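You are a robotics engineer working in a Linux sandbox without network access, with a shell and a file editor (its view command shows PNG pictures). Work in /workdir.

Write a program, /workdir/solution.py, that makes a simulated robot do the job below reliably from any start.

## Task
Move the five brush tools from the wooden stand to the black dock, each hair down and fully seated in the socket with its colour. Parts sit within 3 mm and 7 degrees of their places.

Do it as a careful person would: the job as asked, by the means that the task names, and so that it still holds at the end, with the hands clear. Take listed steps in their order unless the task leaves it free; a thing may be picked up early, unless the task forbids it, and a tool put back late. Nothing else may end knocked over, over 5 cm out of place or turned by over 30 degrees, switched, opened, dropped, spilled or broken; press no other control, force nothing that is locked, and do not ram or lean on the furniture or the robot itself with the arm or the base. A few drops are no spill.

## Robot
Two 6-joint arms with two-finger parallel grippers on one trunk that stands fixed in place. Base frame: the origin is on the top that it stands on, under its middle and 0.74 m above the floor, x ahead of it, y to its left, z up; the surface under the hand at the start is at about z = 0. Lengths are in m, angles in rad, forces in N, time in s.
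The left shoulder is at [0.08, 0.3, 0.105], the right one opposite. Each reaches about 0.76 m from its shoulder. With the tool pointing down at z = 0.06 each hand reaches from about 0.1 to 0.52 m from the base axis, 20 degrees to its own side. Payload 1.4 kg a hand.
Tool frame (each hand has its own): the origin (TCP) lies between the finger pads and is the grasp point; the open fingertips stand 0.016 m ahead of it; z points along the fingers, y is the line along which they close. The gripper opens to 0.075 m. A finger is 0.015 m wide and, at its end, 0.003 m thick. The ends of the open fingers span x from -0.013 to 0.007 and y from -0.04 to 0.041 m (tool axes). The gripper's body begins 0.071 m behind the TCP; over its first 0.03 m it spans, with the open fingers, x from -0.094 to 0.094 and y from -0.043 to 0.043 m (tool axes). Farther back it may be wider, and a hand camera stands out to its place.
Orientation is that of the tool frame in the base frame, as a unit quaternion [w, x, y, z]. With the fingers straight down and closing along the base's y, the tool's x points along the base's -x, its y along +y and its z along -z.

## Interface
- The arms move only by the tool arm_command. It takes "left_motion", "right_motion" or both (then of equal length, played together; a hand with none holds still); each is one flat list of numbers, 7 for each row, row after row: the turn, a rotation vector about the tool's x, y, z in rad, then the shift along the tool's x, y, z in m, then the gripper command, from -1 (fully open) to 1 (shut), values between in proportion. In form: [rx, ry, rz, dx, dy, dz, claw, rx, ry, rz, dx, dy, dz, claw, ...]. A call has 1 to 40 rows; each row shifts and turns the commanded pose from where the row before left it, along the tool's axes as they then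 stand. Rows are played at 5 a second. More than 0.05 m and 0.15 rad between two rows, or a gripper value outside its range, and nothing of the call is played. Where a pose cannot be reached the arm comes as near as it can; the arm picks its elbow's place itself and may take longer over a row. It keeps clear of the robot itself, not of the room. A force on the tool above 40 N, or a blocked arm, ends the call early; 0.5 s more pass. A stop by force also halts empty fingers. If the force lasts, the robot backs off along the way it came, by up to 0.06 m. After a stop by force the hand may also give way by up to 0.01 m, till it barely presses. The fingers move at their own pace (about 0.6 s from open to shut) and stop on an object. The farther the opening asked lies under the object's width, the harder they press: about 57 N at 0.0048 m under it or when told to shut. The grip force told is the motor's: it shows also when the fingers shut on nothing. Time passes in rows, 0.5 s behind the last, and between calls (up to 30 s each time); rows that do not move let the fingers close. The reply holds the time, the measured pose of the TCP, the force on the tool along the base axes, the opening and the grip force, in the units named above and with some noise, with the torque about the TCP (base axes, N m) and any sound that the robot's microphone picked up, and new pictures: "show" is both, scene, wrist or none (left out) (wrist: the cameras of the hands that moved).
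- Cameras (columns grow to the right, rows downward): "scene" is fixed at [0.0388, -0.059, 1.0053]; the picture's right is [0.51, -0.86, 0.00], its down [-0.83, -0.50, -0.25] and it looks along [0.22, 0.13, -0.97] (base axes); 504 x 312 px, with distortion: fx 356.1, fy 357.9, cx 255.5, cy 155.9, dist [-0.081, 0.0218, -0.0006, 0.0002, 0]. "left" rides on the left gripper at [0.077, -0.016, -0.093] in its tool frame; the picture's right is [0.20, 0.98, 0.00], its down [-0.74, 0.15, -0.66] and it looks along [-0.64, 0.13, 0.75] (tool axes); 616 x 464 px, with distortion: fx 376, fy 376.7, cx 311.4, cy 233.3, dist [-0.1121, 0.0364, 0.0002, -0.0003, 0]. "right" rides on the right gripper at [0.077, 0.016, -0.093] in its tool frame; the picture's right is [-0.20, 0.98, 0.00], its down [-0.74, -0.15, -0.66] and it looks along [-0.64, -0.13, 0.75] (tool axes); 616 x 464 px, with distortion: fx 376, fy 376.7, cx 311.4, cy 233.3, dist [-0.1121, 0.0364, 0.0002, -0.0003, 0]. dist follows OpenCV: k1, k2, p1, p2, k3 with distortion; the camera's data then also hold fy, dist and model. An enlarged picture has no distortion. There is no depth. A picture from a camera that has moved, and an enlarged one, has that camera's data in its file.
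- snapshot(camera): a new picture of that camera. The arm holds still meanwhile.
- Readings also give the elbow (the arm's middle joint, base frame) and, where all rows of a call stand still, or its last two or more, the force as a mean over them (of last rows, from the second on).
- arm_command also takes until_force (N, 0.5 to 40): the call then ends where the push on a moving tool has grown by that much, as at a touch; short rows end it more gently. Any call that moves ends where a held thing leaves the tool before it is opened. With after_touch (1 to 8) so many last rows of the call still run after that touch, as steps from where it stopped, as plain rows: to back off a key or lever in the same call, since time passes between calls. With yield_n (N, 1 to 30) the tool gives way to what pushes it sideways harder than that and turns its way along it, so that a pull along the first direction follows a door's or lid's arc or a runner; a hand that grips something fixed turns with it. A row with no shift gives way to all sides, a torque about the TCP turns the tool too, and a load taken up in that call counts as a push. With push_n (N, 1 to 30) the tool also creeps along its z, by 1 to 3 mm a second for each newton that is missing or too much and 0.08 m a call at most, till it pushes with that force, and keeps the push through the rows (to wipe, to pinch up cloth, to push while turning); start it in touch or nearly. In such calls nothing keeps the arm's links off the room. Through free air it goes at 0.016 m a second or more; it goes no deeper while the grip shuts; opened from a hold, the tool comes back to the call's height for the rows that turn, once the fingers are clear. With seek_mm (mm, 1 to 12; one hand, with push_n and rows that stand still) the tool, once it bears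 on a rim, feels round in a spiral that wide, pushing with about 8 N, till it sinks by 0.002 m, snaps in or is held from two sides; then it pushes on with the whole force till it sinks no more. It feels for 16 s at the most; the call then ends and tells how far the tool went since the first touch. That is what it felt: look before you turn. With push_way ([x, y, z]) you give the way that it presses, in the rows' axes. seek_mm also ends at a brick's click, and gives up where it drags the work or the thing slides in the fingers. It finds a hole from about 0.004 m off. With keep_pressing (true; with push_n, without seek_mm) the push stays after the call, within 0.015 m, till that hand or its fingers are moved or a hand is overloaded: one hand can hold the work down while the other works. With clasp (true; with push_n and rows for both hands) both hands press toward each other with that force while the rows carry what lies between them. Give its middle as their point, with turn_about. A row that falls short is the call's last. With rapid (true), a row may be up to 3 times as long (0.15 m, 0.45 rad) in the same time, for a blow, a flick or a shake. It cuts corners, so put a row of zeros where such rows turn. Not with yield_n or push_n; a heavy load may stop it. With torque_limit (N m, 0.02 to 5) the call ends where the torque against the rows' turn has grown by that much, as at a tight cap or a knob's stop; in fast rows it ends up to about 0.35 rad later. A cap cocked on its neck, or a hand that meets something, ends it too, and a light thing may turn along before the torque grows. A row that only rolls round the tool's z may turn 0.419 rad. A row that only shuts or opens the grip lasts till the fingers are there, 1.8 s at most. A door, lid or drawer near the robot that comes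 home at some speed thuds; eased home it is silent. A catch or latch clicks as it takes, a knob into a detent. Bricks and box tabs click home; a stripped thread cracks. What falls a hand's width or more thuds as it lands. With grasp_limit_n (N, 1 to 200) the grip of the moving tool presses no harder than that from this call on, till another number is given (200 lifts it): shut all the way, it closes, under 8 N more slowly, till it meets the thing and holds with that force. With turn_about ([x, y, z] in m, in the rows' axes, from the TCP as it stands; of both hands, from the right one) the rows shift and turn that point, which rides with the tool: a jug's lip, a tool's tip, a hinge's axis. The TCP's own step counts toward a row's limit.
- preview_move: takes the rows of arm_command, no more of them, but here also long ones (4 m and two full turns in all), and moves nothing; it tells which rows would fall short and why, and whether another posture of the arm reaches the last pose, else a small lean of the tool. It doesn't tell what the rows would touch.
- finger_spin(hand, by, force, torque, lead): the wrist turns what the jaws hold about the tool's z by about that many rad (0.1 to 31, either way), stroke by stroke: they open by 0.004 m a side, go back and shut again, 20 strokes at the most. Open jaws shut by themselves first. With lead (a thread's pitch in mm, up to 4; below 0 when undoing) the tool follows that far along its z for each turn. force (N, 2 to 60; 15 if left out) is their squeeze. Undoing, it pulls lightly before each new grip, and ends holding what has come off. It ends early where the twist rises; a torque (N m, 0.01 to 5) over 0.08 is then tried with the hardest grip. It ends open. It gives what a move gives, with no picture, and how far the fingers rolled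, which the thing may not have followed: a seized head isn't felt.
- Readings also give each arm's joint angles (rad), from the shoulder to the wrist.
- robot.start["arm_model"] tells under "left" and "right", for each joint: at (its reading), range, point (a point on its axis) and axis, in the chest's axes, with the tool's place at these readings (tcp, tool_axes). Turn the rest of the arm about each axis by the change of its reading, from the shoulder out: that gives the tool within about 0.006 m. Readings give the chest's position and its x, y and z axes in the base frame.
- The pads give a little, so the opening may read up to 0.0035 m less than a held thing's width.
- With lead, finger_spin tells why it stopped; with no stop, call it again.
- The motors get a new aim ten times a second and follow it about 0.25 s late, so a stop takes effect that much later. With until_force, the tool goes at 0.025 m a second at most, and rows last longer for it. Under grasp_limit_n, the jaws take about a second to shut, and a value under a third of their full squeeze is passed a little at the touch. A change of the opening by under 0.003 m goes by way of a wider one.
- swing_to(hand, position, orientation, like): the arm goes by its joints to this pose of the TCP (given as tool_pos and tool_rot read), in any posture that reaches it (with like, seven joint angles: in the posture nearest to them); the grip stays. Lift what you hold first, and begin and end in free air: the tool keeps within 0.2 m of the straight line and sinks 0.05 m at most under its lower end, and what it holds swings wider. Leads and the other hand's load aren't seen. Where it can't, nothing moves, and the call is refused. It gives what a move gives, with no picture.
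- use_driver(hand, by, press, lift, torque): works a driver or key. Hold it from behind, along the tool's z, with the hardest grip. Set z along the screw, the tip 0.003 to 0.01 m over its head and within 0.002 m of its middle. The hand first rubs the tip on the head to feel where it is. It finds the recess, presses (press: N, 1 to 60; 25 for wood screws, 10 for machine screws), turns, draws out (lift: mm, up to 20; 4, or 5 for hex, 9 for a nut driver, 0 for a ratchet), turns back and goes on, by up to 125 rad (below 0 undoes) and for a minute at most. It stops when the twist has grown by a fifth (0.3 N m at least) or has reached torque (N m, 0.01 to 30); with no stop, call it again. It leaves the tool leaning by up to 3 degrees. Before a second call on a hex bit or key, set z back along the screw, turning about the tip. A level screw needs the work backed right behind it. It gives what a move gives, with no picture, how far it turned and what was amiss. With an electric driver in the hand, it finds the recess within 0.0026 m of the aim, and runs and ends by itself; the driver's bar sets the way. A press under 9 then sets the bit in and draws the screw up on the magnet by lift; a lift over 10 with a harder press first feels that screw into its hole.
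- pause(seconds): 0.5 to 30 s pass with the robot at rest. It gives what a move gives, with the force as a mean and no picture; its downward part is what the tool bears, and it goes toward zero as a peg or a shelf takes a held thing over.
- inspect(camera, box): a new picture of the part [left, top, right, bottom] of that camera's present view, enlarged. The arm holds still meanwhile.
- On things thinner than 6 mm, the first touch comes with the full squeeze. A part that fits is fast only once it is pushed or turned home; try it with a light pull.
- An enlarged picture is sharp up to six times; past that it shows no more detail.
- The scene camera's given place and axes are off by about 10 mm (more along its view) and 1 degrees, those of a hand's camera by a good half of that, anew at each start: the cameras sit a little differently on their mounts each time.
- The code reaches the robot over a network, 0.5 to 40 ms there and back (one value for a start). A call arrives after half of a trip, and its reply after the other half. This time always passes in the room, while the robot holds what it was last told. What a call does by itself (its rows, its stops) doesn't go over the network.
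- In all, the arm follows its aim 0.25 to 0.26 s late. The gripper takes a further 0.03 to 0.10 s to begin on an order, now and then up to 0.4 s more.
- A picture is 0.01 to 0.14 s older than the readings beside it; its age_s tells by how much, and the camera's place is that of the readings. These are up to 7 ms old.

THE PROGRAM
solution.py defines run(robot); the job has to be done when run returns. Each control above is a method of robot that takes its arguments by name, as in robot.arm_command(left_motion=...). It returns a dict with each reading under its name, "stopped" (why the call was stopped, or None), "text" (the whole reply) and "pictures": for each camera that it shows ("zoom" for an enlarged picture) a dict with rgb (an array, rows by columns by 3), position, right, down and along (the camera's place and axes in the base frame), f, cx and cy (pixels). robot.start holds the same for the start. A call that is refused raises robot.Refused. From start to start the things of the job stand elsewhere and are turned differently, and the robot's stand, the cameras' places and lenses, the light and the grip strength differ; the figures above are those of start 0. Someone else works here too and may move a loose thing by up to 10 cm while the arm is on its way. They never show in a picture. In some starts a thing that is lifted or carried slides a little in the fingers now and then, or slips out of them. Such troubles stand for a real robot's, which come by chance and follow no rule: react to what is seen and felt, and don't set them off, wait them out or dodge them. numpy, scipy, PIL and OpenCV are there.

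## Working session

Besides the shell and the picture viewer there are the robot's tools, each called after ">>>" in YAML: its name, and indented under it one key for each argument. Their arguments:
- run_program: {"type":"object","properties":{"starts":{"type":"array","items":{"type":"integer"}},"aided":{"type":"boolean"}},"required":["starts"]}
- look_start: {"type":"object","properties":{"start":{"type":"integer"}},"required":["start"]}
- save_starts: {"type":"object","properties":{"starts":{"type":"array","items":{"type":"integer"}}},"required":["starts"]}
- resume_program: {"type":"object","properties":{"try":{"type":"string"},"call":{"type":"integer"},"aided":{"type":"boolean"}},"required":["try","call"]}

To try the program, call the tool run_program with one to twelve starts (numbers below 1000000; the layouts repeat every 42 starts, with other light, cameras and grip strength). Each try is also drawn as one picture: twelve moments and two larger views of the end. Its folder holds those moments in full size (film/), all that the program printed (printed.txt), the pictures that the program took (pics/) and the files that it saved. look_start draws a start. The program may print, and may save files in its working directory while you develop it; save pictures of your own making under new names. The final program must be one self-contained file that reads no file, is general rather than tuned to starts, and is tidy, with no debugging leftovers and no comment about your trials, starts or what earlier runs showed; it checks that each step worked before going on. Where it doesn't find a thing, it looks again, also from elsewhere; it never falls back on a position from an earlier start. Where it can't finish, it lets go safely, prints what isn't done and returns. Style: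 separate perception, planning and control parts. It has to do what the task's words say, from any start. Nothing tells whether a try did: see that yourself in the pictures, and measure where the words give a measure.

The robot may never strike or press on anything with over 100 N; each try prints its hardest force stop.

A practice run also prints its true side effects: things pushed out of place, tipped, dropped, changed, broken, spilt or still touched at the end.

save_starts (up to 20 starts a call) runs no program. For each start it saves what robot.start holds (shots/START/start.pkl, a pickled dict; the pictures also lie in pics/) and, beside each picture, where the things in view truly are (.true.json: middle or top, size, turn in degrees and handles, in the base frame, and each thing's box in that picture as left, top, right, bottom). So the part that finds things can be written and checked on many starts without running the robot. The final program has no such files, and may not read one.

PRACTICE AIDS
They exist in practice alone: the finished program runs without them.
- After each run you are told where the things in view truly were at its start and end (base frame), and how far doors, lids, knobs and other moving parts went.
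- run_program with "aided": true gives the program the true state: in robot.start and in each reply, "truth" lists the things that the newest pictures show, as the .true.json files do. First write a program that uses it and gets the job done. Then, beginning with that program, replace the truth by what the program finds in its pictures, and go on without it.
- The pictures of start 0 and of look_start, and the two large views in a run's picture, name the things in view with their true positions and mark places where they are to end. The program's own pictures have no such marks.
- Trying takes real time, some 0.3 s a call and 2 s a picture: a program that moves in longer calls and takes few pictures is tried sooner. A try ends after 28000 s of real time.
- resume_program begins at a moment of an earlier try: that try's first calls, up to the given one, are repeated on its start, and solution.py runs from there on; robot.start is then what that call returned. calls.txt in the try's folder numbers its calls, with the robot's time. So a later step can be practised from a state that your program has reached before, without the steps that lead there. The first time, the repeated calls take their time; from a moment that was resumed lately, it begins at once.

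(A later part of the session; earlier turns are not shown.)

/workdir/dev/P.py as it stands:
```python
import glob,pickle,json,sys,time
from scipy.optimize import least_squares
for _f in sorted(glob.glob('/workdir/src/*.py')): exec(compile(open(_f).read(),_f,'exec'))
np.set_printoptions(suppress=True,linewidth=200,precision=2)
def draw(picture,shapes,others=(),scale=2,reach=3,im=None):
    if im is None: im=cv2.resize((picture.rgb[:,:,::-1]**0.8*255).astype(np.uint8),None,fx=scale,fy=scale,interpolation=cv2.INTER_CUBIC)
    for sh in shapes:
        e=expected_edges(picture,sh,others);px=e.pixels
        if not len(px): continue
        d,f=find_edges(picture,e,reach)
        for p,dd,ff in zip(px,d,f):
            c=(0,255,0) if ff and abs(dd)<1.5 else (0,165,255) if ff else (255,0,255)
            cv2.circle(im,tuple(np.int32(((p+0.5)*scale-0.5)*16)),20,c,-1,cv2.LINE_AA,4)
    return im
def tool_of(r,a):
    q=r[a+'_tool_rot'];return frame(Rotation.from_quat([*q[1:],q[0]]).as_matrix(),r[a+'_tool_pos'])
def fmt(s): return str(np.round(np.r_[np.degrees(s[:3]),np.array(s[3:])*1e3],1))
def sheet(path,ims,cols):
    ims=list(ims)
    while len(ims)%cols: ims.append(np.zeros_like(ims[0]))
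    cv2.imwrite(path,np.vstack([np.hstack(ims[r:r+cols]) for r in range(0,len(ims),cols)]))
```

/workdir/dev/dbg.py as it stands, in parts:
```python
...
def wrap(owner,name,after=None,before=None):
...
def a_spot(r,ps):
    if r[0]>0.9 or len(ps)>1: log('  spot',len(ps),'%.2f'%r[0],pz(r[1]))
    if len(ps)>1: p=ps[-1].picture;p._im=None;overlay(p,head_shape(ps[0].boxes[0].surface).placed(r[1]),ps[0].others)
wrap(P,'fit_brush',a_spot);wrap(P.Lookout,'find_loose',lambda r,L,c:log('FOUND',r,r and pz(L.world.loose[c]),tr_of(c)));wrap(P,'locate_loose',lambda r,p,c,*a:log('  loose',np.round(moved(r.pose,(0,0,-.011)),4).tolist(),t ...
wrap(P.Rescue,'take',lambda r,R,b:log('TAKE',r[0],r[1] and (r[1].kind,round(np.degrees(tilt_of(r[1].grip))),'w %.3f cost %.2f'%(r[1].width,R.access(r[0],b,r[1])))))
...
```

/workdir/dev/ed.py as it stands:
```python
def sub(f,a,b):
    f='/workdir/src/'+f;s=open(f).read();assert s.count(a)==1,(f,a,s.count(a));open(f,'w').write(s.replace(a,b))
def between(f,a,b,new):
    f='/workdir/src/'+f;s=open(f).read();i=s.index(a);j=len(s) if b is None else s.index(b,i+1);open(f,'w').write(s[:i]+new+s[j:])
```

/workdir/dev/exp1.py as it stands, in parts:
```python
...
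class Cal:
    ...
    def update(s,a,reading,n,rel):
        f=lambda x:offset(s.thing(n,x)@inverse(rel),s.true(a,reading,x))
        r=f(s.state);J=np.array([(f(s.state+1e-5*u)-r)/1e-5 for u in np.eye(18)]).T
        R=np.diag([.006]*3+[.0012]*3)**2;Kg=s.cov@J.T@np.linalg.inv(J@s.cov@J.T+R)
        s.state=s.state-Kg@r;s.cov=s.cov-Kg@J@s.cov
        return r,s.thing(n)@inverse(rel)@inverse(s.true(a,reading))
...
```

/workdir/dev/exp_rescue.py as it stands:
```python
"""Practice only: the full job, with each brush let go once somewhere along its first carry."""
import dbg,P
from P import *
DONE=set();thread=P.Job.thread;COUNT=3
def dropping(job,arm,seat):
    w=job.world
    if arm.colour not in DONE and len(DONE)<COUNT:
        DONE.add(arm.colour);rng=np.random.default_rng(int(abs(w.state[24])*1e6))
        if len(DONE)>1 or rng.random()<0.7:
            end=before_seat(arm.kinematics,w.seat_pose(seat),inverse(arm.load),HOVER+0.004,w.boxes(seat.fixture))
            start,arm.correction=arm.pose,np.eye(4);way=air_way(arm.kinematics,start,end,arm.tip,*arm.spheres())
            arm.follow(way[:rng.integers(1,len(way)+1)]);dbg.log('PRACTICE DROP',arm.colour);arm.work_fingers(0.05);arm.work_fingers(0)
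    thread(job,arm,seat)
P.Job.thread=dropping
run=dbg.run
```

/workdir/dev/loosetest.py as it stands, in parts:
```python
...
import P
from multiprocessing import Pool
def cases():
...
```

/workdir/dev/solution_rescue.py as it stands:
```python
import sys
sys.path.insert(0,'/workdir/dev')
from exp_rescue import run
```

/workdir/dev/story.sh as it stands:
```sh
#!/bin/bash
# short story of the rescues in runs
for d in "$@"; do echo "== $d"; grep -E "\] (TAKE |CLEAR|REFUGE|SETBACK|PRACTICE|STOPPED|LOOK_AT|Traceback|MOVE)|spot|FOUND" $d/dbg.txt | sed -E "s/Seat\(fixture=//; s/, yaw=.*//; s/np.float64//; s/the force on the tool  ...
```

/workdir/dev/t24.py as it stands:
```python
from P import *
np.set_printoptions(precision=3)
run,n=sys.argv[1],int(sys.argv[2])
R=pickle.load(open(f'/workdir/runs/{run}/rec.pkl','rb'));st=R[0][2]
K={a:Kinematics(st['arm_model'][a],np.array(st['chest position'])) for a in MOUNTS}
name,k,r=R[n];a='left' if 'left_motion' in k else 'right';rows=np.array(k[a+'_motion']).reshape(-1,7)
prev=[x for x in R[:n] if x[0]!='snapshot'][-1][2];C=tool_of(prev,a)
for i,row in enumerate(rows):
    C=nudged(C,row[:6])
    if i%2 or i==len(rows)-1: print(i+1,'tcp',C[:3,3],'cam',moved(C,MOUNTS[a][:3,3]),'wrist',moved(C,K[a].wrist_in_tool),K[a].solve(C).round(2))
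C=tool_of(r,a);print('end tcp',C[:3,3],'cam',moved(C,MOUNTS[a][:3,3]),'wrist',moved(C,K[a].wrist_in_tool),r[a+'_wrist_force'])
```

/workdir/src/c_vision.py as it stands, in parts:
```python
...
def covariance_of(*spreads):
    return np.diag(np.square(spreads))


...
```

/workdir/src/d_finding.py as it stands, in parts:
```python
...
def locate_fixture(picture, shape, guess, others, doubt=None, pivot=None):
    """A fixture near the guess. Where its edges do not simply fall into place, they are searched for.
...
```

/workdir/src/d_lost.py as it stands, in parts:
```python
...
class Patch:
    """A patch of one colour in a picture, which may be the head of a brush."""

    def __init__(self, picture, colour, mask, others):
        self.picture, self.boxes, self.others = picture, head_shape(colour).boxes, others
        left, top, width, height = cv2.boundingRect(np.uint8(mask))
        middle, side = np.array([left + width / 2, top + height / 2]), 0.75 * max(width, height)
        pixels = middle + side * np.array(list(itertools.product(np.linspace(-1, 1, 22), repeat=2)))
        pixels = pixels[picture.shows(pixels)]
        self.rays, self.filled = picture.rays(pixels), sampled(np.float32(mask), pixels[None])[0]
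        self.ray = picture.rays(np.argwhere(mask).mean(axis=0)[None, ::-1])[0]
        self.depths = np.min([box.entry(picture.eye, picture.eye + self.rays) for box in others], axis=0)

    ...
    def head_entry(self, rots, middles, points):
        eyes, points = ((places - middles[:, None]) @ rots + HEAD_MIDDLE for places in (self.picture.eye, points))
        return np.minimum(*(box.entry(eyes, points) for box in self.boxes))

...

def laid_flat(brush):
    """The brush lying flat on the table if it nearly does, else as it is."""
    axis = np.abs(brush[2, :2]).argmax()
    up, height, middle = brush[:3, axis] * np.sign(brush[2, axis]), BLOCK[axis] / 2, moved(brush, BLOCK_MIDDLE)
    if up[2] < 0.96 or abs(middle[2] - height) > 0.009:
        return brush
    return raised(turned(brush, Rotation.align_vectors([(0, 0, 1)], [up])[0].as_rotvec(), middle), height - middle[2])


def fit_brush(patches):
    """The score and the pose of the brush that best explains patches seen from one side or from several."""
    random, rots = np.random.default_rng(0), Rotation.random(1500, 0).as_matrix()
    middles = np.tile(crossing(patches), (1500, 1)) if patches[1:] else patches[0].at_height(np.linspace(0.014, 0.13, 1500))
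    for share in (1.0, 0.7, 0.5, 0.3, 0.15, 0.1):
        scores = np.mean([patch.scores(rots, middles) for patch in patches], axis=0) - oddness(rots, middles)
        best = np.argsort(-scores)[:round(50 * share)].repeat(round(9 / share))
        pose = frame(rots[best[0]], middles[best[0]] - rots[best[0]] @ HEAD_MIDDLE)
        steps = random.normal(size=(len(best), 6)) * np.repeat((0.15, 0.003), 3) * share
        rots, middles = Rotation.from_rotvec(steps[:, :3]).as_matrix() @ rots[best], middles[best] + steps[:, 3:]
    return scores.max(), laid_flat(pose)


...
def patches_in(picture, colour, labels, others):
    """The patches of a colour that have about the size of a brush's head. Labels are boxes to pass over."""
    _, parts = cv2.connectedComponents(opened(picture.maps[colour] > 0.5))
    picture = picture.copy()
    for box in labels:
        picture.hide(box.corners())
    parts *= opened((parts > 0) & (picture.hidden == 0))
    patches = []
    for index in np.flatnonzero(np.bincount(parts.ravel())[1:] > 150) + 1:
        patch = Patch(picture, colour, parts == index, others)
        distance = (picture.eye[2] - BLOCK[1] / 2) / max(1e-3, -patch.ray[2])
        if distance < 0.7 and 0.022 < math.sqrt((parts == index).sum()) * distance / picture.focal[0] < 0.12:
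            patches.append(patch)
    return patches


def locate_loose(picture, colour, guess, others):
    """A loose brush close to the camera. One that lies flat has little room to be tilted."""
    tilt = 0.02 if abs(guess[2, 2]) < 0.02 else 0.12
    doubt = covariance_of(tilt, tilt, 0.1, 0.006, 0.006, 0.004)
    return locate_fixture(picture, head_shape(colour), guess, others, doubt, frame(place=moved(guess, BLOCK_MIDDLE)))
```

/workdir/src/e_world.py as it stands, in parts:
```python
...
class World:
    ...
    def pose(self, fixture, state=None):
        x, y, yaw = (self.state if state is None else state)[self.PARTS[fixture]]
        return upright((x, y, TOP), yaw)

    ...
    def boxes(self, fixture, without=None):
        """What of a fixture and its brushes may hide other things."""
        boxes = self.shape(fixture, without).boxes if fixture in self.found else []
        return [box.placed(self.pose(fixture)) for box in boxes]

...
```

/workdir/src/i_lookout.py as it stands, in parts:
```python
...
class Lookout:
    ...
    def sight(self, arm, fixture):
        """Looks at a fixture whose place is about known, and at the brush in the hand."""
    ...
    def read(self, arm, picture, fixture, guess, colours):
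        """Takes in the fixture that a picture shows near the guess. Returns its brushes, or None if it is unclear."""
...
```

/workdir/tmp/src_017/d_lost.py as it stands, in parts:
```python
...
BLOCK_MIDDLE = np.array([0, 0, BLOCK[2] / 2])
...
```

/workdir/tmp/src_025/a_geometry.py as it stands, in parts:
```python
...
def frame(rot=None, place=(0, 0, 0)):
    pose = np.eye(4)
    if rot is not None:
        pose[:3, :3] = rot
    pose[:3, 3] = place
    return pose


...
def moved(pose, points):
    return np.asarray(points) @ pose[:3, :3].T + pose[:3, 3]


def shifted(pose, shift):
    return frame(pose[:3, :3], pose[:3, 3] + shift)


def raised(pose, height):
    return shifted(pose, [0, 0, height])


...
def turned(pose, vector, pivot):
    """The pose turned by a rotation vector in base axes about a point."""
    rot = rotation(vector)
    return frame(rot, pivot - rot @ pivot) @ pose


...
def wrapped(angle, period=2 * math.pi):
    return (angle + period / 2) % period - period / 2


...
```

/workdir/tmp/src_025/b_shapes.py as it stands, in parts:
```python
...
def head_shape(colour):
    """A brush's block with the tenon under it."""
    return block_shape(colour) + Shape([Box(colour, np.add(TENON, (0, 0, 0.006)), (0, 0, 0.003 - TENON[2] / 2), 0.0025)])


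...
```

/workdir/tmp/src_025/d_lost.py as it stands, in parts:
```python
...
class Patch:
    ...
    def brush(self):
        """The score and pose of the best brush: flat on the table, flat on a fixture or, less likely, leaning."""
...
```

```bash
cd /workdir/dev; python - <<'E'
from ed import *
sub('d_lost.py','''    def __init__(self, picture, colour, mask, others):
        self.picture, self.boxes, self.others = picture, head_shape(colour).boxes, others
''','''    HEAD = [Box(None, 2 * box.half, box.pose[:3, 3], 0.001) for box in head_shape("any").boxes]

    def __init__(self, picture, mask, others):
        self.picture, self.others = picture, others
''')
sub('d_lost.py','for box in self.boxes))','for box in self.HEAD))')
sub('d_lost.py','Patch(picture, colour, parts','Patch(picture, parts')
between('d_lost.py','def laid_flat(','def fit_brush(','''def laid_flat(brush, sight):
    """The brush lying flat on the table or a fixture if it nearly does, which may shift it along the line of sight."""
    axis, middle = np.abs(brush[2, :2]).argmax(), moved(brush, BLOCK_MIDDLE)
    up, height = brush[:3, axis] * np.sign(brush[2, axis]), wrapped(middle[2] - BLOCK[axis] / 2, TOP)
    if up[2] < 0.96 or abs(height) > 0.02:
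        return brush
    return shifted(turned(brush, Rotation.align_vectors([(0, 0, 1)], [up])[0].as_rotvec(), middle), -sight * height / sight[2])


''')
sub('d_lost.py','laid_flat(pose)','laid_flat(pose, sum(patch.ray for patch in patches))')
between('d_lost.py','def locate_loose(',None,'''def locate_loose(picture, colour, guess, others):
    """A loose brush close to the camera. One that lies flat has little room to be tilted or raised."""
    tilt, height = (0.03, 0.003) if abs(guess[2, 2]) < 0.04 else (0.12, 0.008)
    doubt = covariance_of(tilt, tilt, 0.1, 0.007, 0.007, height)
    return locate_fixture(picture, head_shape(colour), guess, others, doubt, frame(place=moved(guess, BLOCK_MIDDLE)))
''')
s=open('dbg.py').read()
s=s.replace("head_shape(ps[0].boxes[0].surface)","head_shape(CUR.get('c','red'))").replace("wrap(P,'fit_brush',a_spot);","wrap(P,'patches_in',lambda r,p,c,*a:CUR.update(c=c));wrap(P,'fit_brush',a_spot);")
open('dbg.py','w').write(s)
E
sed -i 's/COUNT=3/COUNT=2/' exp_rescue.py; cp solution_rescue.py ../solution.py
export OMP_NUM_THREADS=1 OPENBLAS_NUM_THREADS=1; time python loosetest.py | cut -c1-150; sed -i 's/^from multiprocessing/from multiprocessing/' rescuetest.py; time python rescuetest.py 0 24 | cut -c1-200
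```

```text
12 w t91 z19 3 [1.09 1.06 1.08] [ 0.98  3.53 -1.    3.   -1.    7.17]
18 r t56 z92 3 [1.08 1.08 1.05] [ 1.07 12.66  6.25  3.    4.29 16.16]
21 w t90 z14 3 [1.09 1.07] [  1.04  12.15 -23.79   2.    12.1   20.03]
27 g t157 z48 3 [1.   1.03 1.02] [  0.98   5.75  -1.15   3.    -4.76 -26.98]
30 y t70 z103 4 [1.08 1.15 1.15 1.1 ] [1.1  8.23 4.7  3.   7.99 9.99]
31 y t157 z48 4 [1.06 1.01 1.08] [  1.04  19.9    9.59   3.    12.09 -16.21]
32 r t90 z17 4 [1.08 1.14 1.12 1.15] [ 1.12  5.91  0.    3.   -3.   -3.31]
33 w t56 z92 4 [1.07 1.16 1.08 1.09] [ 1.08  9.31  7.36  3.    6.95 16.47]
37 g t54 z88 4 [1.08 1.06 1.08 1.17] [ 1.05  3.43  1.49  3.    2.92 13.66]
40 g t58 z94 4 [1.11 1.16 1.15 1.15] [ 1.12 11.3   5.64  3.    8.94 14.42]
42 r t157 z48 4 [1.13 1.11 1.05 1.1 ] [  1.04   5.41  -9.27   3.    -5.06 -21.89]
43 w t85 z84 4 [1.11 1.18 1.15 1.09] [ 1.09 11.77  6.    3.    7.8  -4.27]
44 y t132 z145 4 [1.   1.03 1.1  1.01] [  1.08  11.13   4.68   3.     8.6  -14.05]
45 y t157 z48 4 [0.97 1.08 0.99] [  0.97  12.93  -0.55   3.    -6.14 -26.89]
46 w t90 z18 4 [1.04 1.04 1.06] [ 0.98  4.51 -0.72  3.    3.76 11.63]
49 g t52 z91 4 [1.01 1.09 1.07 1.12] [1.08 3.82 2.84 3.   3.43 8.03]
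[]
58 46 score [0.97 1.01 1.08] dist [ 4.63 11.66] tilt [0.   6.81]
false 187 [1.16 1.07 1.07 1.07 1.06 1.05 1.05 1.05 1.04 1.04 1.04 1.03 1.03 1.03 1.02 1.02 1.02 1.02 1.02 1.02 1.02 1.01 1.01 1.01 1.01] single [0.79 
0 True (0.38,-0.17) gap 0.069 r ferrule t-90 c0.7 lay(0.29,-0.37) r deep t50 c0.2 >stand 1.2 leaf 0.074 1+1s
1 True (0.38,0.03) gap 0.034 r ferrule t-70 c1.4 lay(0.18,-0.29) r deep t50 c0.4 >dock 0.5 leaf 0.046 2+1s
2 True (0.24,0.08) gap 0.007 l deep t70 c0.2 >stand 1.6 leaf 0.256 1+0s
3 True (0.21,-0.23) gap 0.049 r deep t60 c0.3 >dock 0.7 leaf 0.257 1+0s
4 True (0.35,-0.33) gap 0.051 r deep t110 c0.7 lay(0.29,-0.41) r deep t60 c0.1 >dock 0.7 leaf 0.157 1+1s
5 True (0.22,-0.18) gap 0.038 r deep t100 c0.0 lay(0.21,-0.23) r deep t60 c0.2 >stand 1.4 leaf 0.150 2+1s
6 True (0.14,-0.07) gap 0.110 r deep t100 c0.0 lay(0.21,-0.37) r deep t60 c0.2 >dock 0.7 leaf 0.276 2+1s
7 True (0.18,-0.13) gap 0.072 r deep t-90 c0.0 lay(0.18,-0.17) r deep t50 c0.2 >dock 0.5 leaf 0.193 2+1s
8 True (0.24,-0.44) gap 0.100 r deep t-90 c0.0 lay(0.22,-0.21) r deep t50 c0.2 >dock 0.5 leaf 0.182 2+1s
9 True (0.56,0.09) gap 0.130 l deep t-60 c0.6 lay(0.21,-0.19) r deep t60 c0.2 >dock 0.7 leaf 0.045 2+1s
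10 True (0.20,-0.19) gap 0.051 r deep t-90 c0.0 lay(0.18,-0.17) r deep t50 c0.2 >dock 0.5 leaf 0.259 1+1s
11 True (0.45,-0.07) gap 0.110 l deep t-60 c0.8 lay(0.29,0.33) l deep t50 c0.2 >stand 1.2 leaf 0.007 2+1s
12 True (0.21,-0.27) gap 0.051 r deep t100 c0.0 lay(0.22,0.09) l deep t50 c0.3 >dock 0.5 leaf 0.207 1+1s
13 True (0.29,0.17) gap 0.016 l deep t-90 c0.0 lay(0.29,0.33) l deep t50 c0.2 >stand 1.2 leaf 0.140 2+1s
14 True (0.27,-0.03) gap 0.001 l ferrule t-100 c1.5 lay(0.22,0.01) l deep t-90 c0.0 lay(0.21,0.37) l deep t50 c0.4 >dock 1.1 leaf 0.176 1+1s
15 True (0.18,0.02) gap 0.015 l deep t-100 c0.0 lay(0.29,0.37) l deep t50 c0.2 >dock 0.5 leaf 0.246 1+1s
16 True (0.34,-0.11) gap 0.013 l deep t130 c1.4 lay(0.18,-0.13) r deep t50 c0.2 >dock 0.5 leaf 0.067 1+1s
17 True (0.14,-0.37) gap 0.122 r ferrule t-100 c0.8 lay(0.22,-0.21) r deep t50 c0.2 >dock 0.5 leaf 0.298 1+1s
18 True (0.16,0.29) gap 0.104 l deep t-110 c0.3 lay(0.25,0.33) l deep t50 c0.2 >stand 1.2 leaf 0.435 2+1s
19 True (0.50,0.09) gap 0.173 l deep t-60 c0.1 lay(0.29,0.37) l deep t60 c0.1 >dock 0.7 leaf 0.002 2+1s
20 True (0.18,-0.20) gap 0.068 r deep t-90 c0.0 lay(0.18,-0.17) r deep t50 c0.2 >dock 0.5 leaf 0.273 1+1s
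21 True (0.16,-0.09) gap 0.058 r deep t-90 c0.0 lay(0.18,-0.17) r deep t50 c0.2 >dock 0.5 leaf 0.243 2+1s
22 True (0.21,0.20) gap 0.000 l ferrule t110 c0.8 lay(0.22,-0.21) r deep t50 c0.2 >stand 1.2 leaf 0.178 1+1s
23 True (0.38,0.05) gap 0.000 r ferrule t-90 c3.6 lay(0.22,-0.39) r deep t60 c0.1 >stand 1.4 leaf 0.040 2+1s
24 24
real	3m21.956s
user	6m24.101s
sys	0m10.421s

real	0m28.849s
user	0m55.475s
sys	0m0.104s
```

>>> run_program:
  starts: [5,18,33,30,31,32]
  aided: true

```text
start 5: the program ran to its end; ended at 376 s after 188 calls; force stops 0; side effects: none; picture: runs/026_start5/film.png
truly, at the start (base frame, m): yellow brush tool middle [0.274, 0.139, 0.071], turned -64.0 degrees; blue brush tool middle [0.192, 0.039, 0.071], turned -149.0 degrees; red brush tool middle [0.261, 0.065, 0.071], turned -19.0 degrees; white brush tool middle [0.204, 0.113, 0.071], turned -119.0 degrees; green brush tool middle [0.249, -0.009, 0.071], turned -39.0 degrees; leaflet middle [0.528, -0.055, 0.133], turned -86.0 degrees; drying stand middle [0.23, 0.07, 0.041], turned -99.0 degrees
truly, at the end (base frame, m): yellow brush tool middle [0.325, -0.232, 0.071], turned 90.0 degrees; blue brush tool middle [0.325, -0.348, 0.071], turned 90.0 degrees; red brush tool middle [0.325, -0.174, 0.071], turned 89.0 degrees; white brush tool middle [0.325, -0.406, 0.071], turned 90.0 degrees; green brush tool middle [0.325, -0.29, 0.071], turned -90.0 degrees; drying stand middle [0.23, 0.07, 0.041], turned -99.0 degrees
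Trying again: the yellow brush has slipped out of the fingers
Trying again: the red brush has slipped out of the fingers
All five brushes are seated in their sockets.
real 470 s setbacks 2

start 18: the program ran to its end; ended at 773 s after 290 calls; force stops 0; side effects: none; picture: runs/026_start18/film.png
truly, at the start (base frame, m): yellow brush tool middle [0.302, 0.123, 0.071], turned -73.0 degrees; blue brush tool middle [0.207, 0.036, 0.071], turned -158.0 degrees; red brush tool middle [0.279, 0.052, 0.071], turned -28.0 degrees; white brush tool middle [0.23, 0.107, 0.071], turned -128.0 degrees; green brush tool middle [0.256, -0.02, 0.071], turned -48.0 degrees; leaflet middle [0.597, -0.26, 0.133], turned -88.0 degrees; drying stand middle [0.249, 0.062, 0.041], turned -108.0 degrees
truly, at the end (base frame, m): yellow brush tool middle [0.325, -0.232, 0.071], turned -90.0 degrees; blue brush tool middle [0.215, -0.263, 0.014], turned 107.0 degrees; red brush tool middle [0.325, -0.174, 0.071], turned -90.0 degrees; white brush tool middle [0.325, -0.406, 0.071], turned 90.0 degrees; green brush tool middle [0.325, -0.29, 0.071], turned -90.0 degrees; drying stand middle [0.248, 0.062, 0.041], turned -108.0 degrees
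Trying again: the yellow brush has slipped out of the fingers
Trying again: the red brush has slipped out of the fingers
Trying again: the blue brush has slipped out of the fingers
Not in the dock: blue
real 869 s setbacks 3

start 33: the program ran to its end; ended at 753 s after 300 calls; force stops 0; side effects: none; picture: runs/026_start33/film.png
truly, at the start (base frame, m): blue brush tool middle [0.164, 0.015, 0.071], turned -179.0 degrees; red brush tool middle [0.238, 0.005, 0.071], turned -49.0 degrees; white brush tool middle [0.211, 0.074, 0.071], turned -149.0 degrees; green brush tool middle [0.191, -0.054, 0.071], turned -69.0 degrees; leaflet middle [0.648, -0.229, 0.133], turned -106.0 degrees; drying stand middle [0.213, 0.025, 0.041], turned -129.0 degrees
truly, at the end (base frame, m): yellow brush tool middle [0.325, -0.182, 0.071], turned 90.0 degrees; blue brush tool middle [0.325, -0.298, 0.071], turned 90.0 degrees; red brush tool middle [0.325, -0.124, 0.071], turned -91.0 degrees; white brush tool middle [0.325, -0.356, 0.071], turned 90.0 degrees; green brush tool middle [0.325, -0.24, 0.071], turned -90.0 degrees; drying stand middle [0.213, 0.025, 0.041], turned -129.0 degrees
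Trying again: the yellow brush has slipped out of the fingers
Trying again: the red brush has slipped out of the fingers
Trying again: something is in the hand's way
Trying again: something is in the hand's way
All five brushes are seated in their sockets.
real 883 s setbacks 4

start 30: the program ran to its end; ended at 1011 s after 420 calls; force stops 0; side effects: none; picture: runs/026_start30/film.png
truly, at the start (base frame, m): yellow brush tool middle [0.409, 0.243, 0.071], turned -79.0 degrees; blue brush tool middle [0.305, 0.167, 0.071], turned -164.0 degrees; red brush tool middle [0.378, 0.175, 0.071], turned -34.0 degrees; white brush tool middle [0.335, 0.235, 0.071], turned -134.0 degrees; green brush tool middle [0.348, 0.106, 0.071], turned -54.0 degrees; drying stand middle [0.349, 0.188, 0.041], turned -114.0 degrees; leaflet middle [0.638, -0.174, 0.133], turned -89.0 degrees
truly, at the end (base frame, m): yellow brush tool middle [0.325, -0.132, 0.071], turned 91.0 degrees; blue brush tool middle [0.325, -0.248, 0.071], turned 91.0 degrees; red brush tool middle [0.325, -0.074, 0.071], turned -90.0 degrees; white brush tool middle [0.325, -0.306, 0.071], turned 90.0 degrees; green brush tool middle [0.325, -0.19, 0.071], turned 91.0 degrees; drying stand middle [0.348, 0.188, 0.041], turned -115.0 degrees
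Trying again: the yellow brush has slipped out of the fingers
Trying again: something is in the hand's way
Trying again: stopped in row 4 (left hand): the force on the tool changed by as much as was asked; the commanded pose now lies on the row's line, as far along as the tool got
Trying again: stopped in row 3 (left hand): the force on the tool changed by as much as was asked; the commanded pose now lies on the row's line, as far along as the tool got
Trying again: a pose is out of reach
Trying again: the green brush has slipped out of the fingers
All five brushes are seated in their sockets.
real 1099 s setbacks 7

start 31: the program ran to its end; ended at 1101 s after 468 calls; force stops 0; side effects: none; picture: runs/026_start31/film.png
truly, at the start (base frame, m): yellow brush tool middle [0.38, 0.208, 0.071], turned -53.0 degrees; blue brush tool middle [0.321, 0.093, 0.071], turned -138.0 degrees; red brush tool middle [0.383, 0.133, 0.071], turned -8.0 degrees; white brush tool middle [0.318, 0.168, 0.071], turned -108.0 degrees; green brush tool middle [0.386, 0.058, 0.071], turned -28.0 degrees; leaflet middle [0.473, -0.222, 0.133], turned -92.0 degrees; drying stand middle [0.351, 0.132, 0.041], turned -88.0 degrees
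truly, at the end (base frame, m): yellow brush tool middle [0.275, -0.182, 0.071], turned -90.0 degrees; blue brush tool middle [0.275, -0.298, 0.071], turned 90.0 degrees; red brush tool middle [0.275, -0.124, 0.071], turned 90.0 degrees; white brush tool middle [0.275, -0.356, 0.071], turned -90.0 degrees; green brush tool middle [0.275, -0.24, 0.071], turned -90.0 degrees; leaflet middle [0.473, -0.222, 0.133], turned -92.0 degrees; drying stand middle [0.351, 0.132, 0.041], turned -88.0 degrees
Trying again: the white brush has slipped out of the fingers
Trying again: the arm cannot go that way
Trying again: the blue brush has slipped out of the fingers
Trying again: the arm cannot go that way
Trying again: the arm cannot go that way
Trying again: the blue brush has slipped out of the fingers
Trying again: the blue brush has slipped out of the fingers
Trying again: the arm cannot go that way
Trying again: the arm cannot go that way
Trying again: the blue brush has slipped out of the fingers
All five brushes are seated in their sockets.
real 1162 s setbacks 10

start 32: the program ran to its end; ended at 420 s after 158 calls; force stops 11, the hardest at 65 N; side effects: red tool is still touched; picture: runs/026_start32/film.png
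truly, at the start (base frame, m): yellow brush tool middle [0.203, 0.174, 0.071], turned -32.0 degrees; blue brush tool middle [0.189, 0.046, 0.071], turned -117.0 degrees; red brush tool middle [0.233, 0.105, 0.071], turned 13.0 degrees; white brush tool middle [0.159, 0.115, 0.071], turned -87.0 degrees; green brush tool middle [0.263, 0.036, 0.071], turned -7.0 degrees; leaflet middle [0.464, -0.185, 0.133], turned -77.0 degrees; drying stand middle [0.204, 0.093, 0.041], turned -67.0 degrees
truly, at the end (base frame, m): yellow brush tool middle [0.275, -0.182, 0.071], turned -90.0 degrees; blue brush tool middle [0.263, 0.198, 0.071], turned -55.0 degrees; red brush tool middle [0.196, 0.426, 0.214], turned -136.0 degrees; white brush tool middle [0.189, 0.203, 0.071], turned -25.0 degrees; drying stand middle [0.23, 0.234, 0.041], turned -5.0 degrees; leaflet middle [0.464, -0.185, 0.133], turned -77.0 degrees
Trying again: the yellow brush has slipped out of the fingers
Trying again: the red brush has slipped out of the fingers
Trying again: stopped in row 22 (left hand): the force on the tool passed its limit at 40 N (the readings are from after the stop); the commanded pose is now the measured one
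Trying again: stopped in row 10 (left hand): the force on the tool passed its limit at 40 N (the readings are from after the stop); the commanded pose is now the measured one
Trying again: stopped in row 10 (left hand): the force on the tool passed its limit at 65 N (the readings are from after the stop); the commanded pose is now the measured one
Trying again: stopped in row 10 (left hand): the force on the tool passed its limit at 44 N (the readings are from after the stop); the commanded pose is now the measured one
Trying again: stopped in row 10 (left hand): the force on the tool passed its limit at 42 N (the readings are from after the stop); the commanded pose is now the measured one
Trying again: stopped in row 10 (left hand): the force on the tool passed its limit at 41 N (the readings are from after the stop); the commanded pose is now the measured one
Trying again: stopped in row 10 (left hand): the force on the tool passed its limit at 40 N (the readings are from after the stop); the commanded pose is now the measured one
Trying again: stopped in row 10 (left hand): the force on the tool passed its limit at 41 N (the readings are from after the stop); the commanded pose is now the measured one
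Trying again: stopped in row 10 (left hand): the force on the tool passed its limit at 40 N (the readings are from after the stop); the commanded pose is now the measured one
Trying again: stopped in row 10 (left hand): the force on the tool passed its limit at 43 N (the readings are from after the stop); the commanded pose is now the measured one
Not in the dock: red, green, blue, white
real 533 s setbacks 13
```

```bash
cd /workdir; for s in 32 18 33 30 31; do dev/story.sh runs/026_start$s | sed 's/the force on the tool passed its limit/LIMIT/g; s/(the readings are from after the stop)//g' | cut -c1-2300; done
```

```text
== runs/026_start32
(4 looks) 10 MOVE (yellow, right, 1, 25, dock, 1) | 21 DROP yellow | (7 looks) 43 FOUND True ([0.228, -0.111, 0.018],  | 43 TAKE left (ferrule, -80, w 0.007 cost 2.42) | 56 REFUGE (inf, None) | 56 CLEARING ([0.254, 0.29, 0.018],  | (3 looks) 67 FOUND True ([0.245, 0.294, 0.018],  | 67 TAKE left (deep, 50, w 0.028 cost 0.23) | 75 REFUGE (0.51, dock, index=1 | 91 MOVE (red, right, 0, 20, dock, 0) | 102 DROP red | (8 looks) 127 FOUND True ([0.266, -0.143, 0.125],  | 127 TAKE left (deep, -130, w 0.028 cost 0.14) | 136 REFUGE (inf, None) | 136 CLEARING ([0.214, 0.37, 0.018],  | 137 STOPPED row 22 (left hand): LIMIT at 40 N  | 138 REFUGE (inf, None) | 138 CLEARING ([0.214, 0.37, 0.018],  | 139 STOPPED row 10 (left hand): LIMIT at 40 N  | 140 REFUGE (inf, None) | 140 CLEARING ([0.214, 0.37, 0.018],  | 141 STOPPED row 10 (left hand): LIMIT at 65 N  | 142 REFUGE (inf, None) | 142 CLEARING ([0.214, 0.37, 0.018],  | 143 STOPPED row 10 (left hand): LIMIT at 44 N  | 144 REFUGE (inf, None) | 144 CLEARING ([0.214, 0.37, 0.018],  | 145 STOPPED row 10 (left hand): LIMIT at 42 N  | 146 REFUGE (inf, None) | 146 CLEARING ([0.214, 0.37, 0.018],  | 147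 STOPPED row 10 (left hand): LIMIT at 41 N  | 148 REFUGE (inf, None) | 148 CLEARING ([0.214, 0.37, 0.018],  | 149 STOPPED row 10 (left hand): LIMIT at 40 N  | 150 REFUGE (inf, None) | 150 CLEARING ([0.214, 0.37, 0.018],  | 151 STOPPED row 10 (left hand): LIMIT at 41 N  | 152 REFUGE (inf, None) | 152 CLEARING ([0.214, 0.37, 0.018],  | 153 STOPPED row 10 (left hand): LIMIT at 40 N  | 154 REFUGE (inf, None) | 154 CLEARING ([0.214, 0.37, 0.018],  | 155 STOPPED row 10 (left hand): LIMIT at 43 N  | 156 CLEARING ([0.3, 0.331, 0.018],  | 157 STOPPED row 13 (left hand): LIMIT at 40 N  | 
== runs/026_start18
(4 looks) 10 MOVE (yellow, right, 0, 30, dock, 1) | 21 DROP yellow | (8 looks) 49 FOUND True ([0.305, -0.045, 0.014],  | 49 TAKE right (shallow, 100, w 0.042 cost 2.71) | 58 REFUGE (inf, None) | 58 CLEARING ([0.214, -0.37, 0.014],  | 60 STOPPED row 6 (right hand): force | (4 looks) 72 FOUND True ([0.211, -0.367, 0.014],  | 72 TAKE right (deep, 60, w 0.036 cost 0.13) | 82 REFUGE (0.67, dock, index=1 | 91 STOPPED row 4 (right hand): force | 100 MOVE (red, right, 1, 20, dock, 0) | 110 DROP red | (8 looks) 134 FOUND True ([0.414, 0.03, 0.014],  | 134 TAKE right (deep, -70, w 0.036 cost 0.66) | 145 REFUGE (inf, None) | 145 CLEARING ([0.18, -0.389, 0.014],  | 148 STOPPED row 6 (right hand): force | (3 looks) 157 FOUND True ([0.18, -0.387, 0.014],  | 157 TAKE right (deep, 50, w 0.036 cost 0.23) | 167 REFUGE (1.00, dock, index=0 | 179 MOVE (green, right, 0, 20, dock, 2) | 206 MOVE (white, right, 0, 20, dock, 4) | 227 MOVE (blue, right, 1, 20, dock, 3) | 239 STOPPED row 16 (right hand): the held thing left the tool | (12 looks) 272 FOUND True ([0.205, -0.265, 0.014],  | 272 TAKE None None | 272 MOVE None | (4 looks) 283 MOVE None | (3 looks) 289 FOUND True ([0.205, -0.267, 0.014],  | 289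 TAKE None None | 289 MOVE None | 
== runs/026_start33
(4 looks) 11 MOVE (yellow, right, 0, 20, dock, 1) | 21 DROP yellow | (9 looks) 48 FOUND True ([0.148, -0.258, 0.03],  | 48 TAKE None None | 48 MOVE (red, right, 0, 20, dock, 0) | 58 DROP red | (7 looks) 79 FOUND True ([0.172, -0.227, 0.014],  | 79 TAKE right (deep, 90, w 0.036 cost 1.64) | 84 SETBACK in gather : something is in the hands way | (3 looks) 92 FOUND True ([0.173, -0.227, 0.014],  | 92 TAKE right (ferrule, -90, w 0.007 cost 2.08) | 98 STOPPED row 2 (right hand): force | 98 SETBACK in gather : something is in the hands way | (3 looks) 105 FOUND True ([0.173, -0.229, 0.014],  | 105 TAKE right (shallow, -70, w 0.036 cost 2.58) | 114 REFUGE (inf, None) | 114 CLEARING ([0.214, -0.37, 0.014],  | (3 looks) 126 FOUND True ([0.209, -0.374, 0.014],  | 126 TAKE right (deep, 50, w 0.036 cost 1.33) | 134 REFUGE (0.51, dock, index=0 | 148 MOVE (green, right, 0, 20, dock, 2) | 172 MOVE (white, right, 0, 20, dock, 4) | 195 MOVE (blue, right, 1, 20, dock, 3) | 218 MOVE None | (4 looks) 230 MOVE None | (4 looks) 239 FOUND True ([0.16, -0.268, 0.014],  | 239 TAKE right (shallow, 100, w 0.042 cost 1.24) | 249 REFUGE (inf, None) | 249 CLEARING ([0.214, -0.37, 0.014],  | 251 STOPPED row 6 (right hand): force | 254 MOVE None | (4 looks) 266 MOVE None | (4 looks) 275 FOUND True ([0.22, -0.369, 0.014],  | 275 TAKE right (deep, 60, w 0.036 cost 0.13) | 284 REFUGE (0.66, dock, index=1 | 297 MOVE None | (1 looks) 299 MOVE None | 
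== runs/026_start30
(4 looks) 10 MOVE (yellow, left, 0, 30, dock, 1) | 20 DROP yellow | (39 looks) 126 FOUND True ([0.397, -0.054, 0.014],  | 126 TAKE left (deep, -70, w 0.036 cost 1.49) | 133 STOPPED row 2 (left hand): force | 133 SETBACK in gather : something is in the hands way | (3 looks) 143 FOUND True ([0.407, -0.053, 0.014],  | 143 TAKE left (deep, 60, w 0.036 cost 3.45) | 155 REFUGE (0.66, dock, index=1 | 161 STOPPED row 4 (left hand): force | 162 REFUGE (1.10, dock, index=1 | 169 STOPPED row 3 (left hand): force | 170 REFUGE (1.31, stand, index=0 | 183 MOVE (green, right, 1, 25, dock, 2) | 194 SETBACK in aim : a pose is out of reach | 194 SETBACK in aim : a pose is out of reach | 194 REFUGE (0.30, dock, index=2 | 195 DROP green | (16 looks) 240 FOUND True ([0.114, -0.12, 0.014],  | 240 TAKE left (deep, 50, w 0.036 cost 0.47) | 250 REFUGE (1.21, stand, index=2 | 263 MOVE (yellow, left, 0, 30, dock, 1) | 284 MOVE (white, left, 0, 20, dock, 0) | 308 MOVE (green, right, 0, 30, dock, 2) | 333 MOVE (blue, right, 1, 40, dock, 3) | 363 MOVE (white, right, 1, 20, dock, 4) | 383 STOPPED row 4 (right hand): force | 393 MOVE (red, left, 0, 20, dock, 0) | 416 MOVE None | (1 looks) 419 MOVE None | 
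== runs/026_start31
(4 looks) 10 MOVE (white, right, 0, 30, dock, 4) | 20 DROP white | (7 looks) 44 FOUND True ([0.185, -0.005, 0.014],  | 44 TAKE right (deep, -90, w 0.036 cost -0.00) | 53 REFUGE (inf, None) | 53 CLEARING ([0.18, -0.251, 0.014],  | 55 STOPPED row 6 (right hand): force | 58 SETBACK in follow : the arm cannot go that way | (4 looks) 68 FOUND True ([0.178, -0.254, 0.014],  | 68 TAKE right (deep, 50, w 0.036 cost 1.35) | 77 REFUGE (0.50, dock, index=4 | 98 MOVE (blue, left, 0, 25, dock, 0) | 109 DROP blue | (7 looks) 130 FOUND True ([0.331, -0.035, 0.018],  | 130 TAKE left (ferrule, 110, w 0.007 cost 0.77) | 140 REFUGE (inf, None) | 140 CLEARING ([0.18, -0.131, 0.018],  | (3 looks) 153 FOUND True ([0.179, -0.129, 0.018],  | 153 TAKE right (deep, 60, w 0.028 cost 0.13) | 154 SETBACK in follow : the arm cannot go that way | (4 looks) 165 FOUND True ([0.178, -0.132, 0.018],  | 165 TAKE right (deep, 60, w 0.028 cost 1.13) | 166 SETBACK in follow : the arm cannot go that way | (3 looks) 173 FOUND True ([0.181, -0.129, 0.018],  | 173 TAKE left (deep, 110, w 0.028 cost 0.06) | 184 STOPPED row 10 (left hand): the held thing left the tool | (8 looks) 205 FOUND True ([0.179, -0.278, 0.018],  | 205 TAKE right (shallow, 90, w 0.028 cost 0.70) | 217 STOPPED row 1 (right hand): the held thing left the tool | (5 looks) 232 MOVE (yellow, left, 0, 35, dock, 1) | 256 MOVE (red, left, 1, 35, dock, 0) | 282 MOVE (green, right, 1, 25, dock, 2) | 307 MOVE None | (4 looks) 317 MOVE None | (3 looks) 324 FOUND True ([0.202, -0.121, 0.014],  | 324 TAKE right (ferrule, -90, w 0.007 cost 0.70) | 333 REFUGE (inf, None) | 333 CLEARING ([0.18, -0.251, 0.014],  | 338 MOVE None | (11 looks) 369 MOVE None | (4 looks) 378 FOUND True ([0.179, -0.255, 0.014],  | 378 TAKE right (deep, 50, w 0.036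 cost 2.35) | 389 REFUGE (0.50, dock, index=3 | 394 SETBACK in follow : the arm cannot go that way | 395 REFUGE (1.00, dock, index=3 | 400 SETBACK in follow : the arm cannot go that way | 401 REFUGE (1.20, stand, index=0 | 411 STOPPED row 5 (right hand): force | 432 MOVE (blue, right, 1, 45, dock, 3) | 448 STOPPED row 4 (right hand): the held thing left the tool | (5 looks) 464 MOVE None | (1 looks) 467 MOVE None | 
```

```bash
cd /workdir/dev; grep -E "^\[(127|13[0-7]) " ../runs/026_start32/dbg.txt | grep -v "settled\|SIGHT" | cut -c1-170 | head -24; python t24.py 026_start32 137 | cut -c1-150
```

```text
[127 321]   spot 1 1.04 ([0.263, -0.147, 0.124], 'axis', [0.06, 0.61, -0.79], 'xz -0.13')
[127 321]   spot 3 1.05 ([0.266, -0.143, 0.125], 'axis', [0.06, 0.34, -0.94], 'xz -0.34')
[127 321] FOUND True ([0.266, -0.143, 0.125], 'axis', [0.06, 0.34, -0.94], 'xz -0.34') [([0.275, -0.123, 0.077], 15, 90.0)]
[127 321] TAKE left ('deep', -130, 'w 0.028 cost 0.14')
[130 335]   fixture 0.56 31 [-2.1  2.9  0.3 -1.1 -4.   6.1]
[130 335]   loose [0.2697, -0.1436, 0.1309] [([0.275, -0.123, 0.077], 15, 90.0)]
[131 338]     play l 3 z 0.1415 lag [-0.1  0.3  0.3  0.1  1.3  0.6] [0.6, 0.6, 0.4] 0.04 {'until_force': 15.0}
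[132 338]   fixture 0.52 38 [-0.2  1.5  0.3  0.  -0.7  0.7]
[132 338]   loose [0.2705, -0.1432, 0.1303] [([0.275, -0.123, 0.077], 15, 90.0)]
[133 340]     play l 2 z 0.1103 lag [ 0.2  0.4  0.  -0.3  1.2 -0.5] [-0.9, 1.2, -0.5] 0.04 {'until_force': 15.0}
[134 342]     play l 3 z 0.1096 lag [ 0.2  0.   0.  -0.4  0.9 -1.2] [0.7, -1.0, 0.5] 0.027 
[135 342]     play l 1 z 0.1095 lag [-0.1 -0.1  0.   0.2  0.2 -0.1] [1.3, -0.8, 0.8] 0.027 {'until_force': 15.0}
[136 344]     play l 4 z 0.1489 lag [-0.2 -0.7  0.1  1.8 -1.6  1.6] [-0.9, 0.3, -2.1] 0.027 
[136 344] SET_DOWN
[136 344] REFUGE (inf, None)
[136 344] LAY_DOWN
[136 344] CLEARING ([0.214, 0.37, 0.018], 'axis', [-0.5, 0.87, 0.0], 'xz -1.00')
[137 350] STOPPED stopped in row 22 (left hand): the force on the tool passed its limit at 40 N (the readings are from after the stop); the commanded pose is now the meas
[137 350]     play l 22 z 0.1006 lag [0. 0. 0. 0. 0. 0.] [0.5, 0.1, 1.8] 0.027 
[137 350] SETBACK in follow : stopped in row 22 (left hand): the force on the tool passed its limit at 40 N (the readings are from after the stop); the commanded pose is 
[137 350] TAKE_BACK
2 tcp [ 0.28  -0.097  0.184] cam [0.265 0.019 0.22 ] wrist [ 0.268 -0.045  0.347] [ 1.03  0.39  1.17  1.06  1.34 -0.54]
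4 tcp [ 0.277 -0.022  0.182] cam [0.255 0.085 0.237] wrist [0.258 0.    0.352] [ 0.99  0.26  1.32  1.19  1.44 -0.58]
6 tcp [0.272 0.052 0.18 ] cam [0.244 0.146 0.253] wrist [0.251 0.043 0.351] [ 0.93  0.14  1.45  1.31  1.55 -0.62]
8 tcp [0.266 0.124 0.178] cam [0.233 0.202 0.266] wrist [0.246 0.083 0.344] [ 0.86  0.04  1.58  1.42  1.66 -0.65]
10 tcp [0.258 0.192 0.176] cam [0.219 0.254 0.274] wrist [0.241 0.126 0.334] [ 0.77 -0.07  1.72  1.48  1.77 -0.68]
12 tcp [0.248 0.258 0.175] cam [0.197 0.304 0.276] wrist [0.23  0.173 0.323] [ 0.64 -0.22  1.89  1.48  1.89 -0.69]
14 tcp [0.234 0.321 0.173] cam [0.17  0.344 0.275] wrist [0.224 0.216 0.308] [ 0.47 -0.32  2.03  1.47  2.03 -0.67]
16 tcp [0.225 0.351 0.172] cam [0.159 0.359 0.275] wrist [0.226 0.235 0.298] [ 0.37 -0.34  2.08  1.48  2.11 -0.66]
18 tcp [0.215 0.38  0.171] cam [0.154 0.371 0.277] wrist [0.234 0.253 0.286] [ 0.26 -0.32  2.11  1.48  2.18 -0.67]
20 tcp [0.228 0.376 0.109] cam [0.19  0.368 0.225] wrist [0.269 0.25  0.218] [ 0.23 -0.08  2.22  1.32  2.13 -0.72]
22 tcp [0.217 0.378 0.046] cam [0.203 0.372 0.167] wrist [0.28  0.253 0.146] [ 0.21  0.15  2.32  1.15  2.08 -0.78]
end tcp [0.225 0.377 0.101] cam [0.193 0.369 0.219] wrist [0.272 0.25  0.207] [0.5, 0.1, 1.8]
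```

```bash
cd /workdir; ls; ls src dev; wc -l src/*.py; ls runs | tail -30
```

```text
dev
pics
runs
shots
solution.py
src
start0
tmp
dev:
P.py
__pycache__
build.py
cams.py
camstat.py
coarse0.py
coarse1.py
colstat.py
dbg.py
dimfit.py
dims0.py
ed.py
errfit.py
exp1.py
exp_drop.py
exp_rescue.py
feas.py
fingers0.py
fingers1.py
fingers2.py
grid.py
heldset.py
kin.py
lab.py
lay.py
loosetest.py
lsheet.py
meas1.py
mkset.py
mont.py
plantest.py
rel.py
replay.py
rescuetest.py
solution_dev.py
solution_rescue.py
story.sh
survey.py
t1.py
t10.py
t11.py
t12.py
t13.py
t14.py
t15.py
t2.py
t20.py
t21.py
t22.py
t23.py
t24.py
t3.py
t4.py
t5.py
t6.py
t7.py
t8.py
t9.py
vp.py
vp2.py
waytest.py

src:
0_head.py
a_geometry.py
b_shapes.py
c_vision.py
d_finding.py
d_lost.py
e_world.py
f_planning.py
f_rescue.py
g_paths.py
h_arm.py
i_lookout.py
j_job.py
   13 src/0_head.py
  196 src/a_geometry.py
  216 src/b_shapes.py
  240 src/c_vision.py
   95 src/d_finding.py
  123 src/d_lost.py
  122 src/e_world.py
  143 src/f_planning.py
  105 src/f_rescue.py
  140 src/g_paths.py
  187 src/h_arm.py
  182 src/i_lookout.py
  191 src/j_job.py
 1953 total
016_start23
017_start127
017_start137
018_start137
019_start137
020_start11
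020_start3
021_start11
022_start11
023_start11
024_start11
024_start18
024_start20
024_start27
024_start33
024_start5
025_start19
025_start21
025_start22
025_start24
025_start25
025_start26
025_start28
025_start29
026_start18
026_start30
026_start31
026_start32
026_start33
026_start5
```

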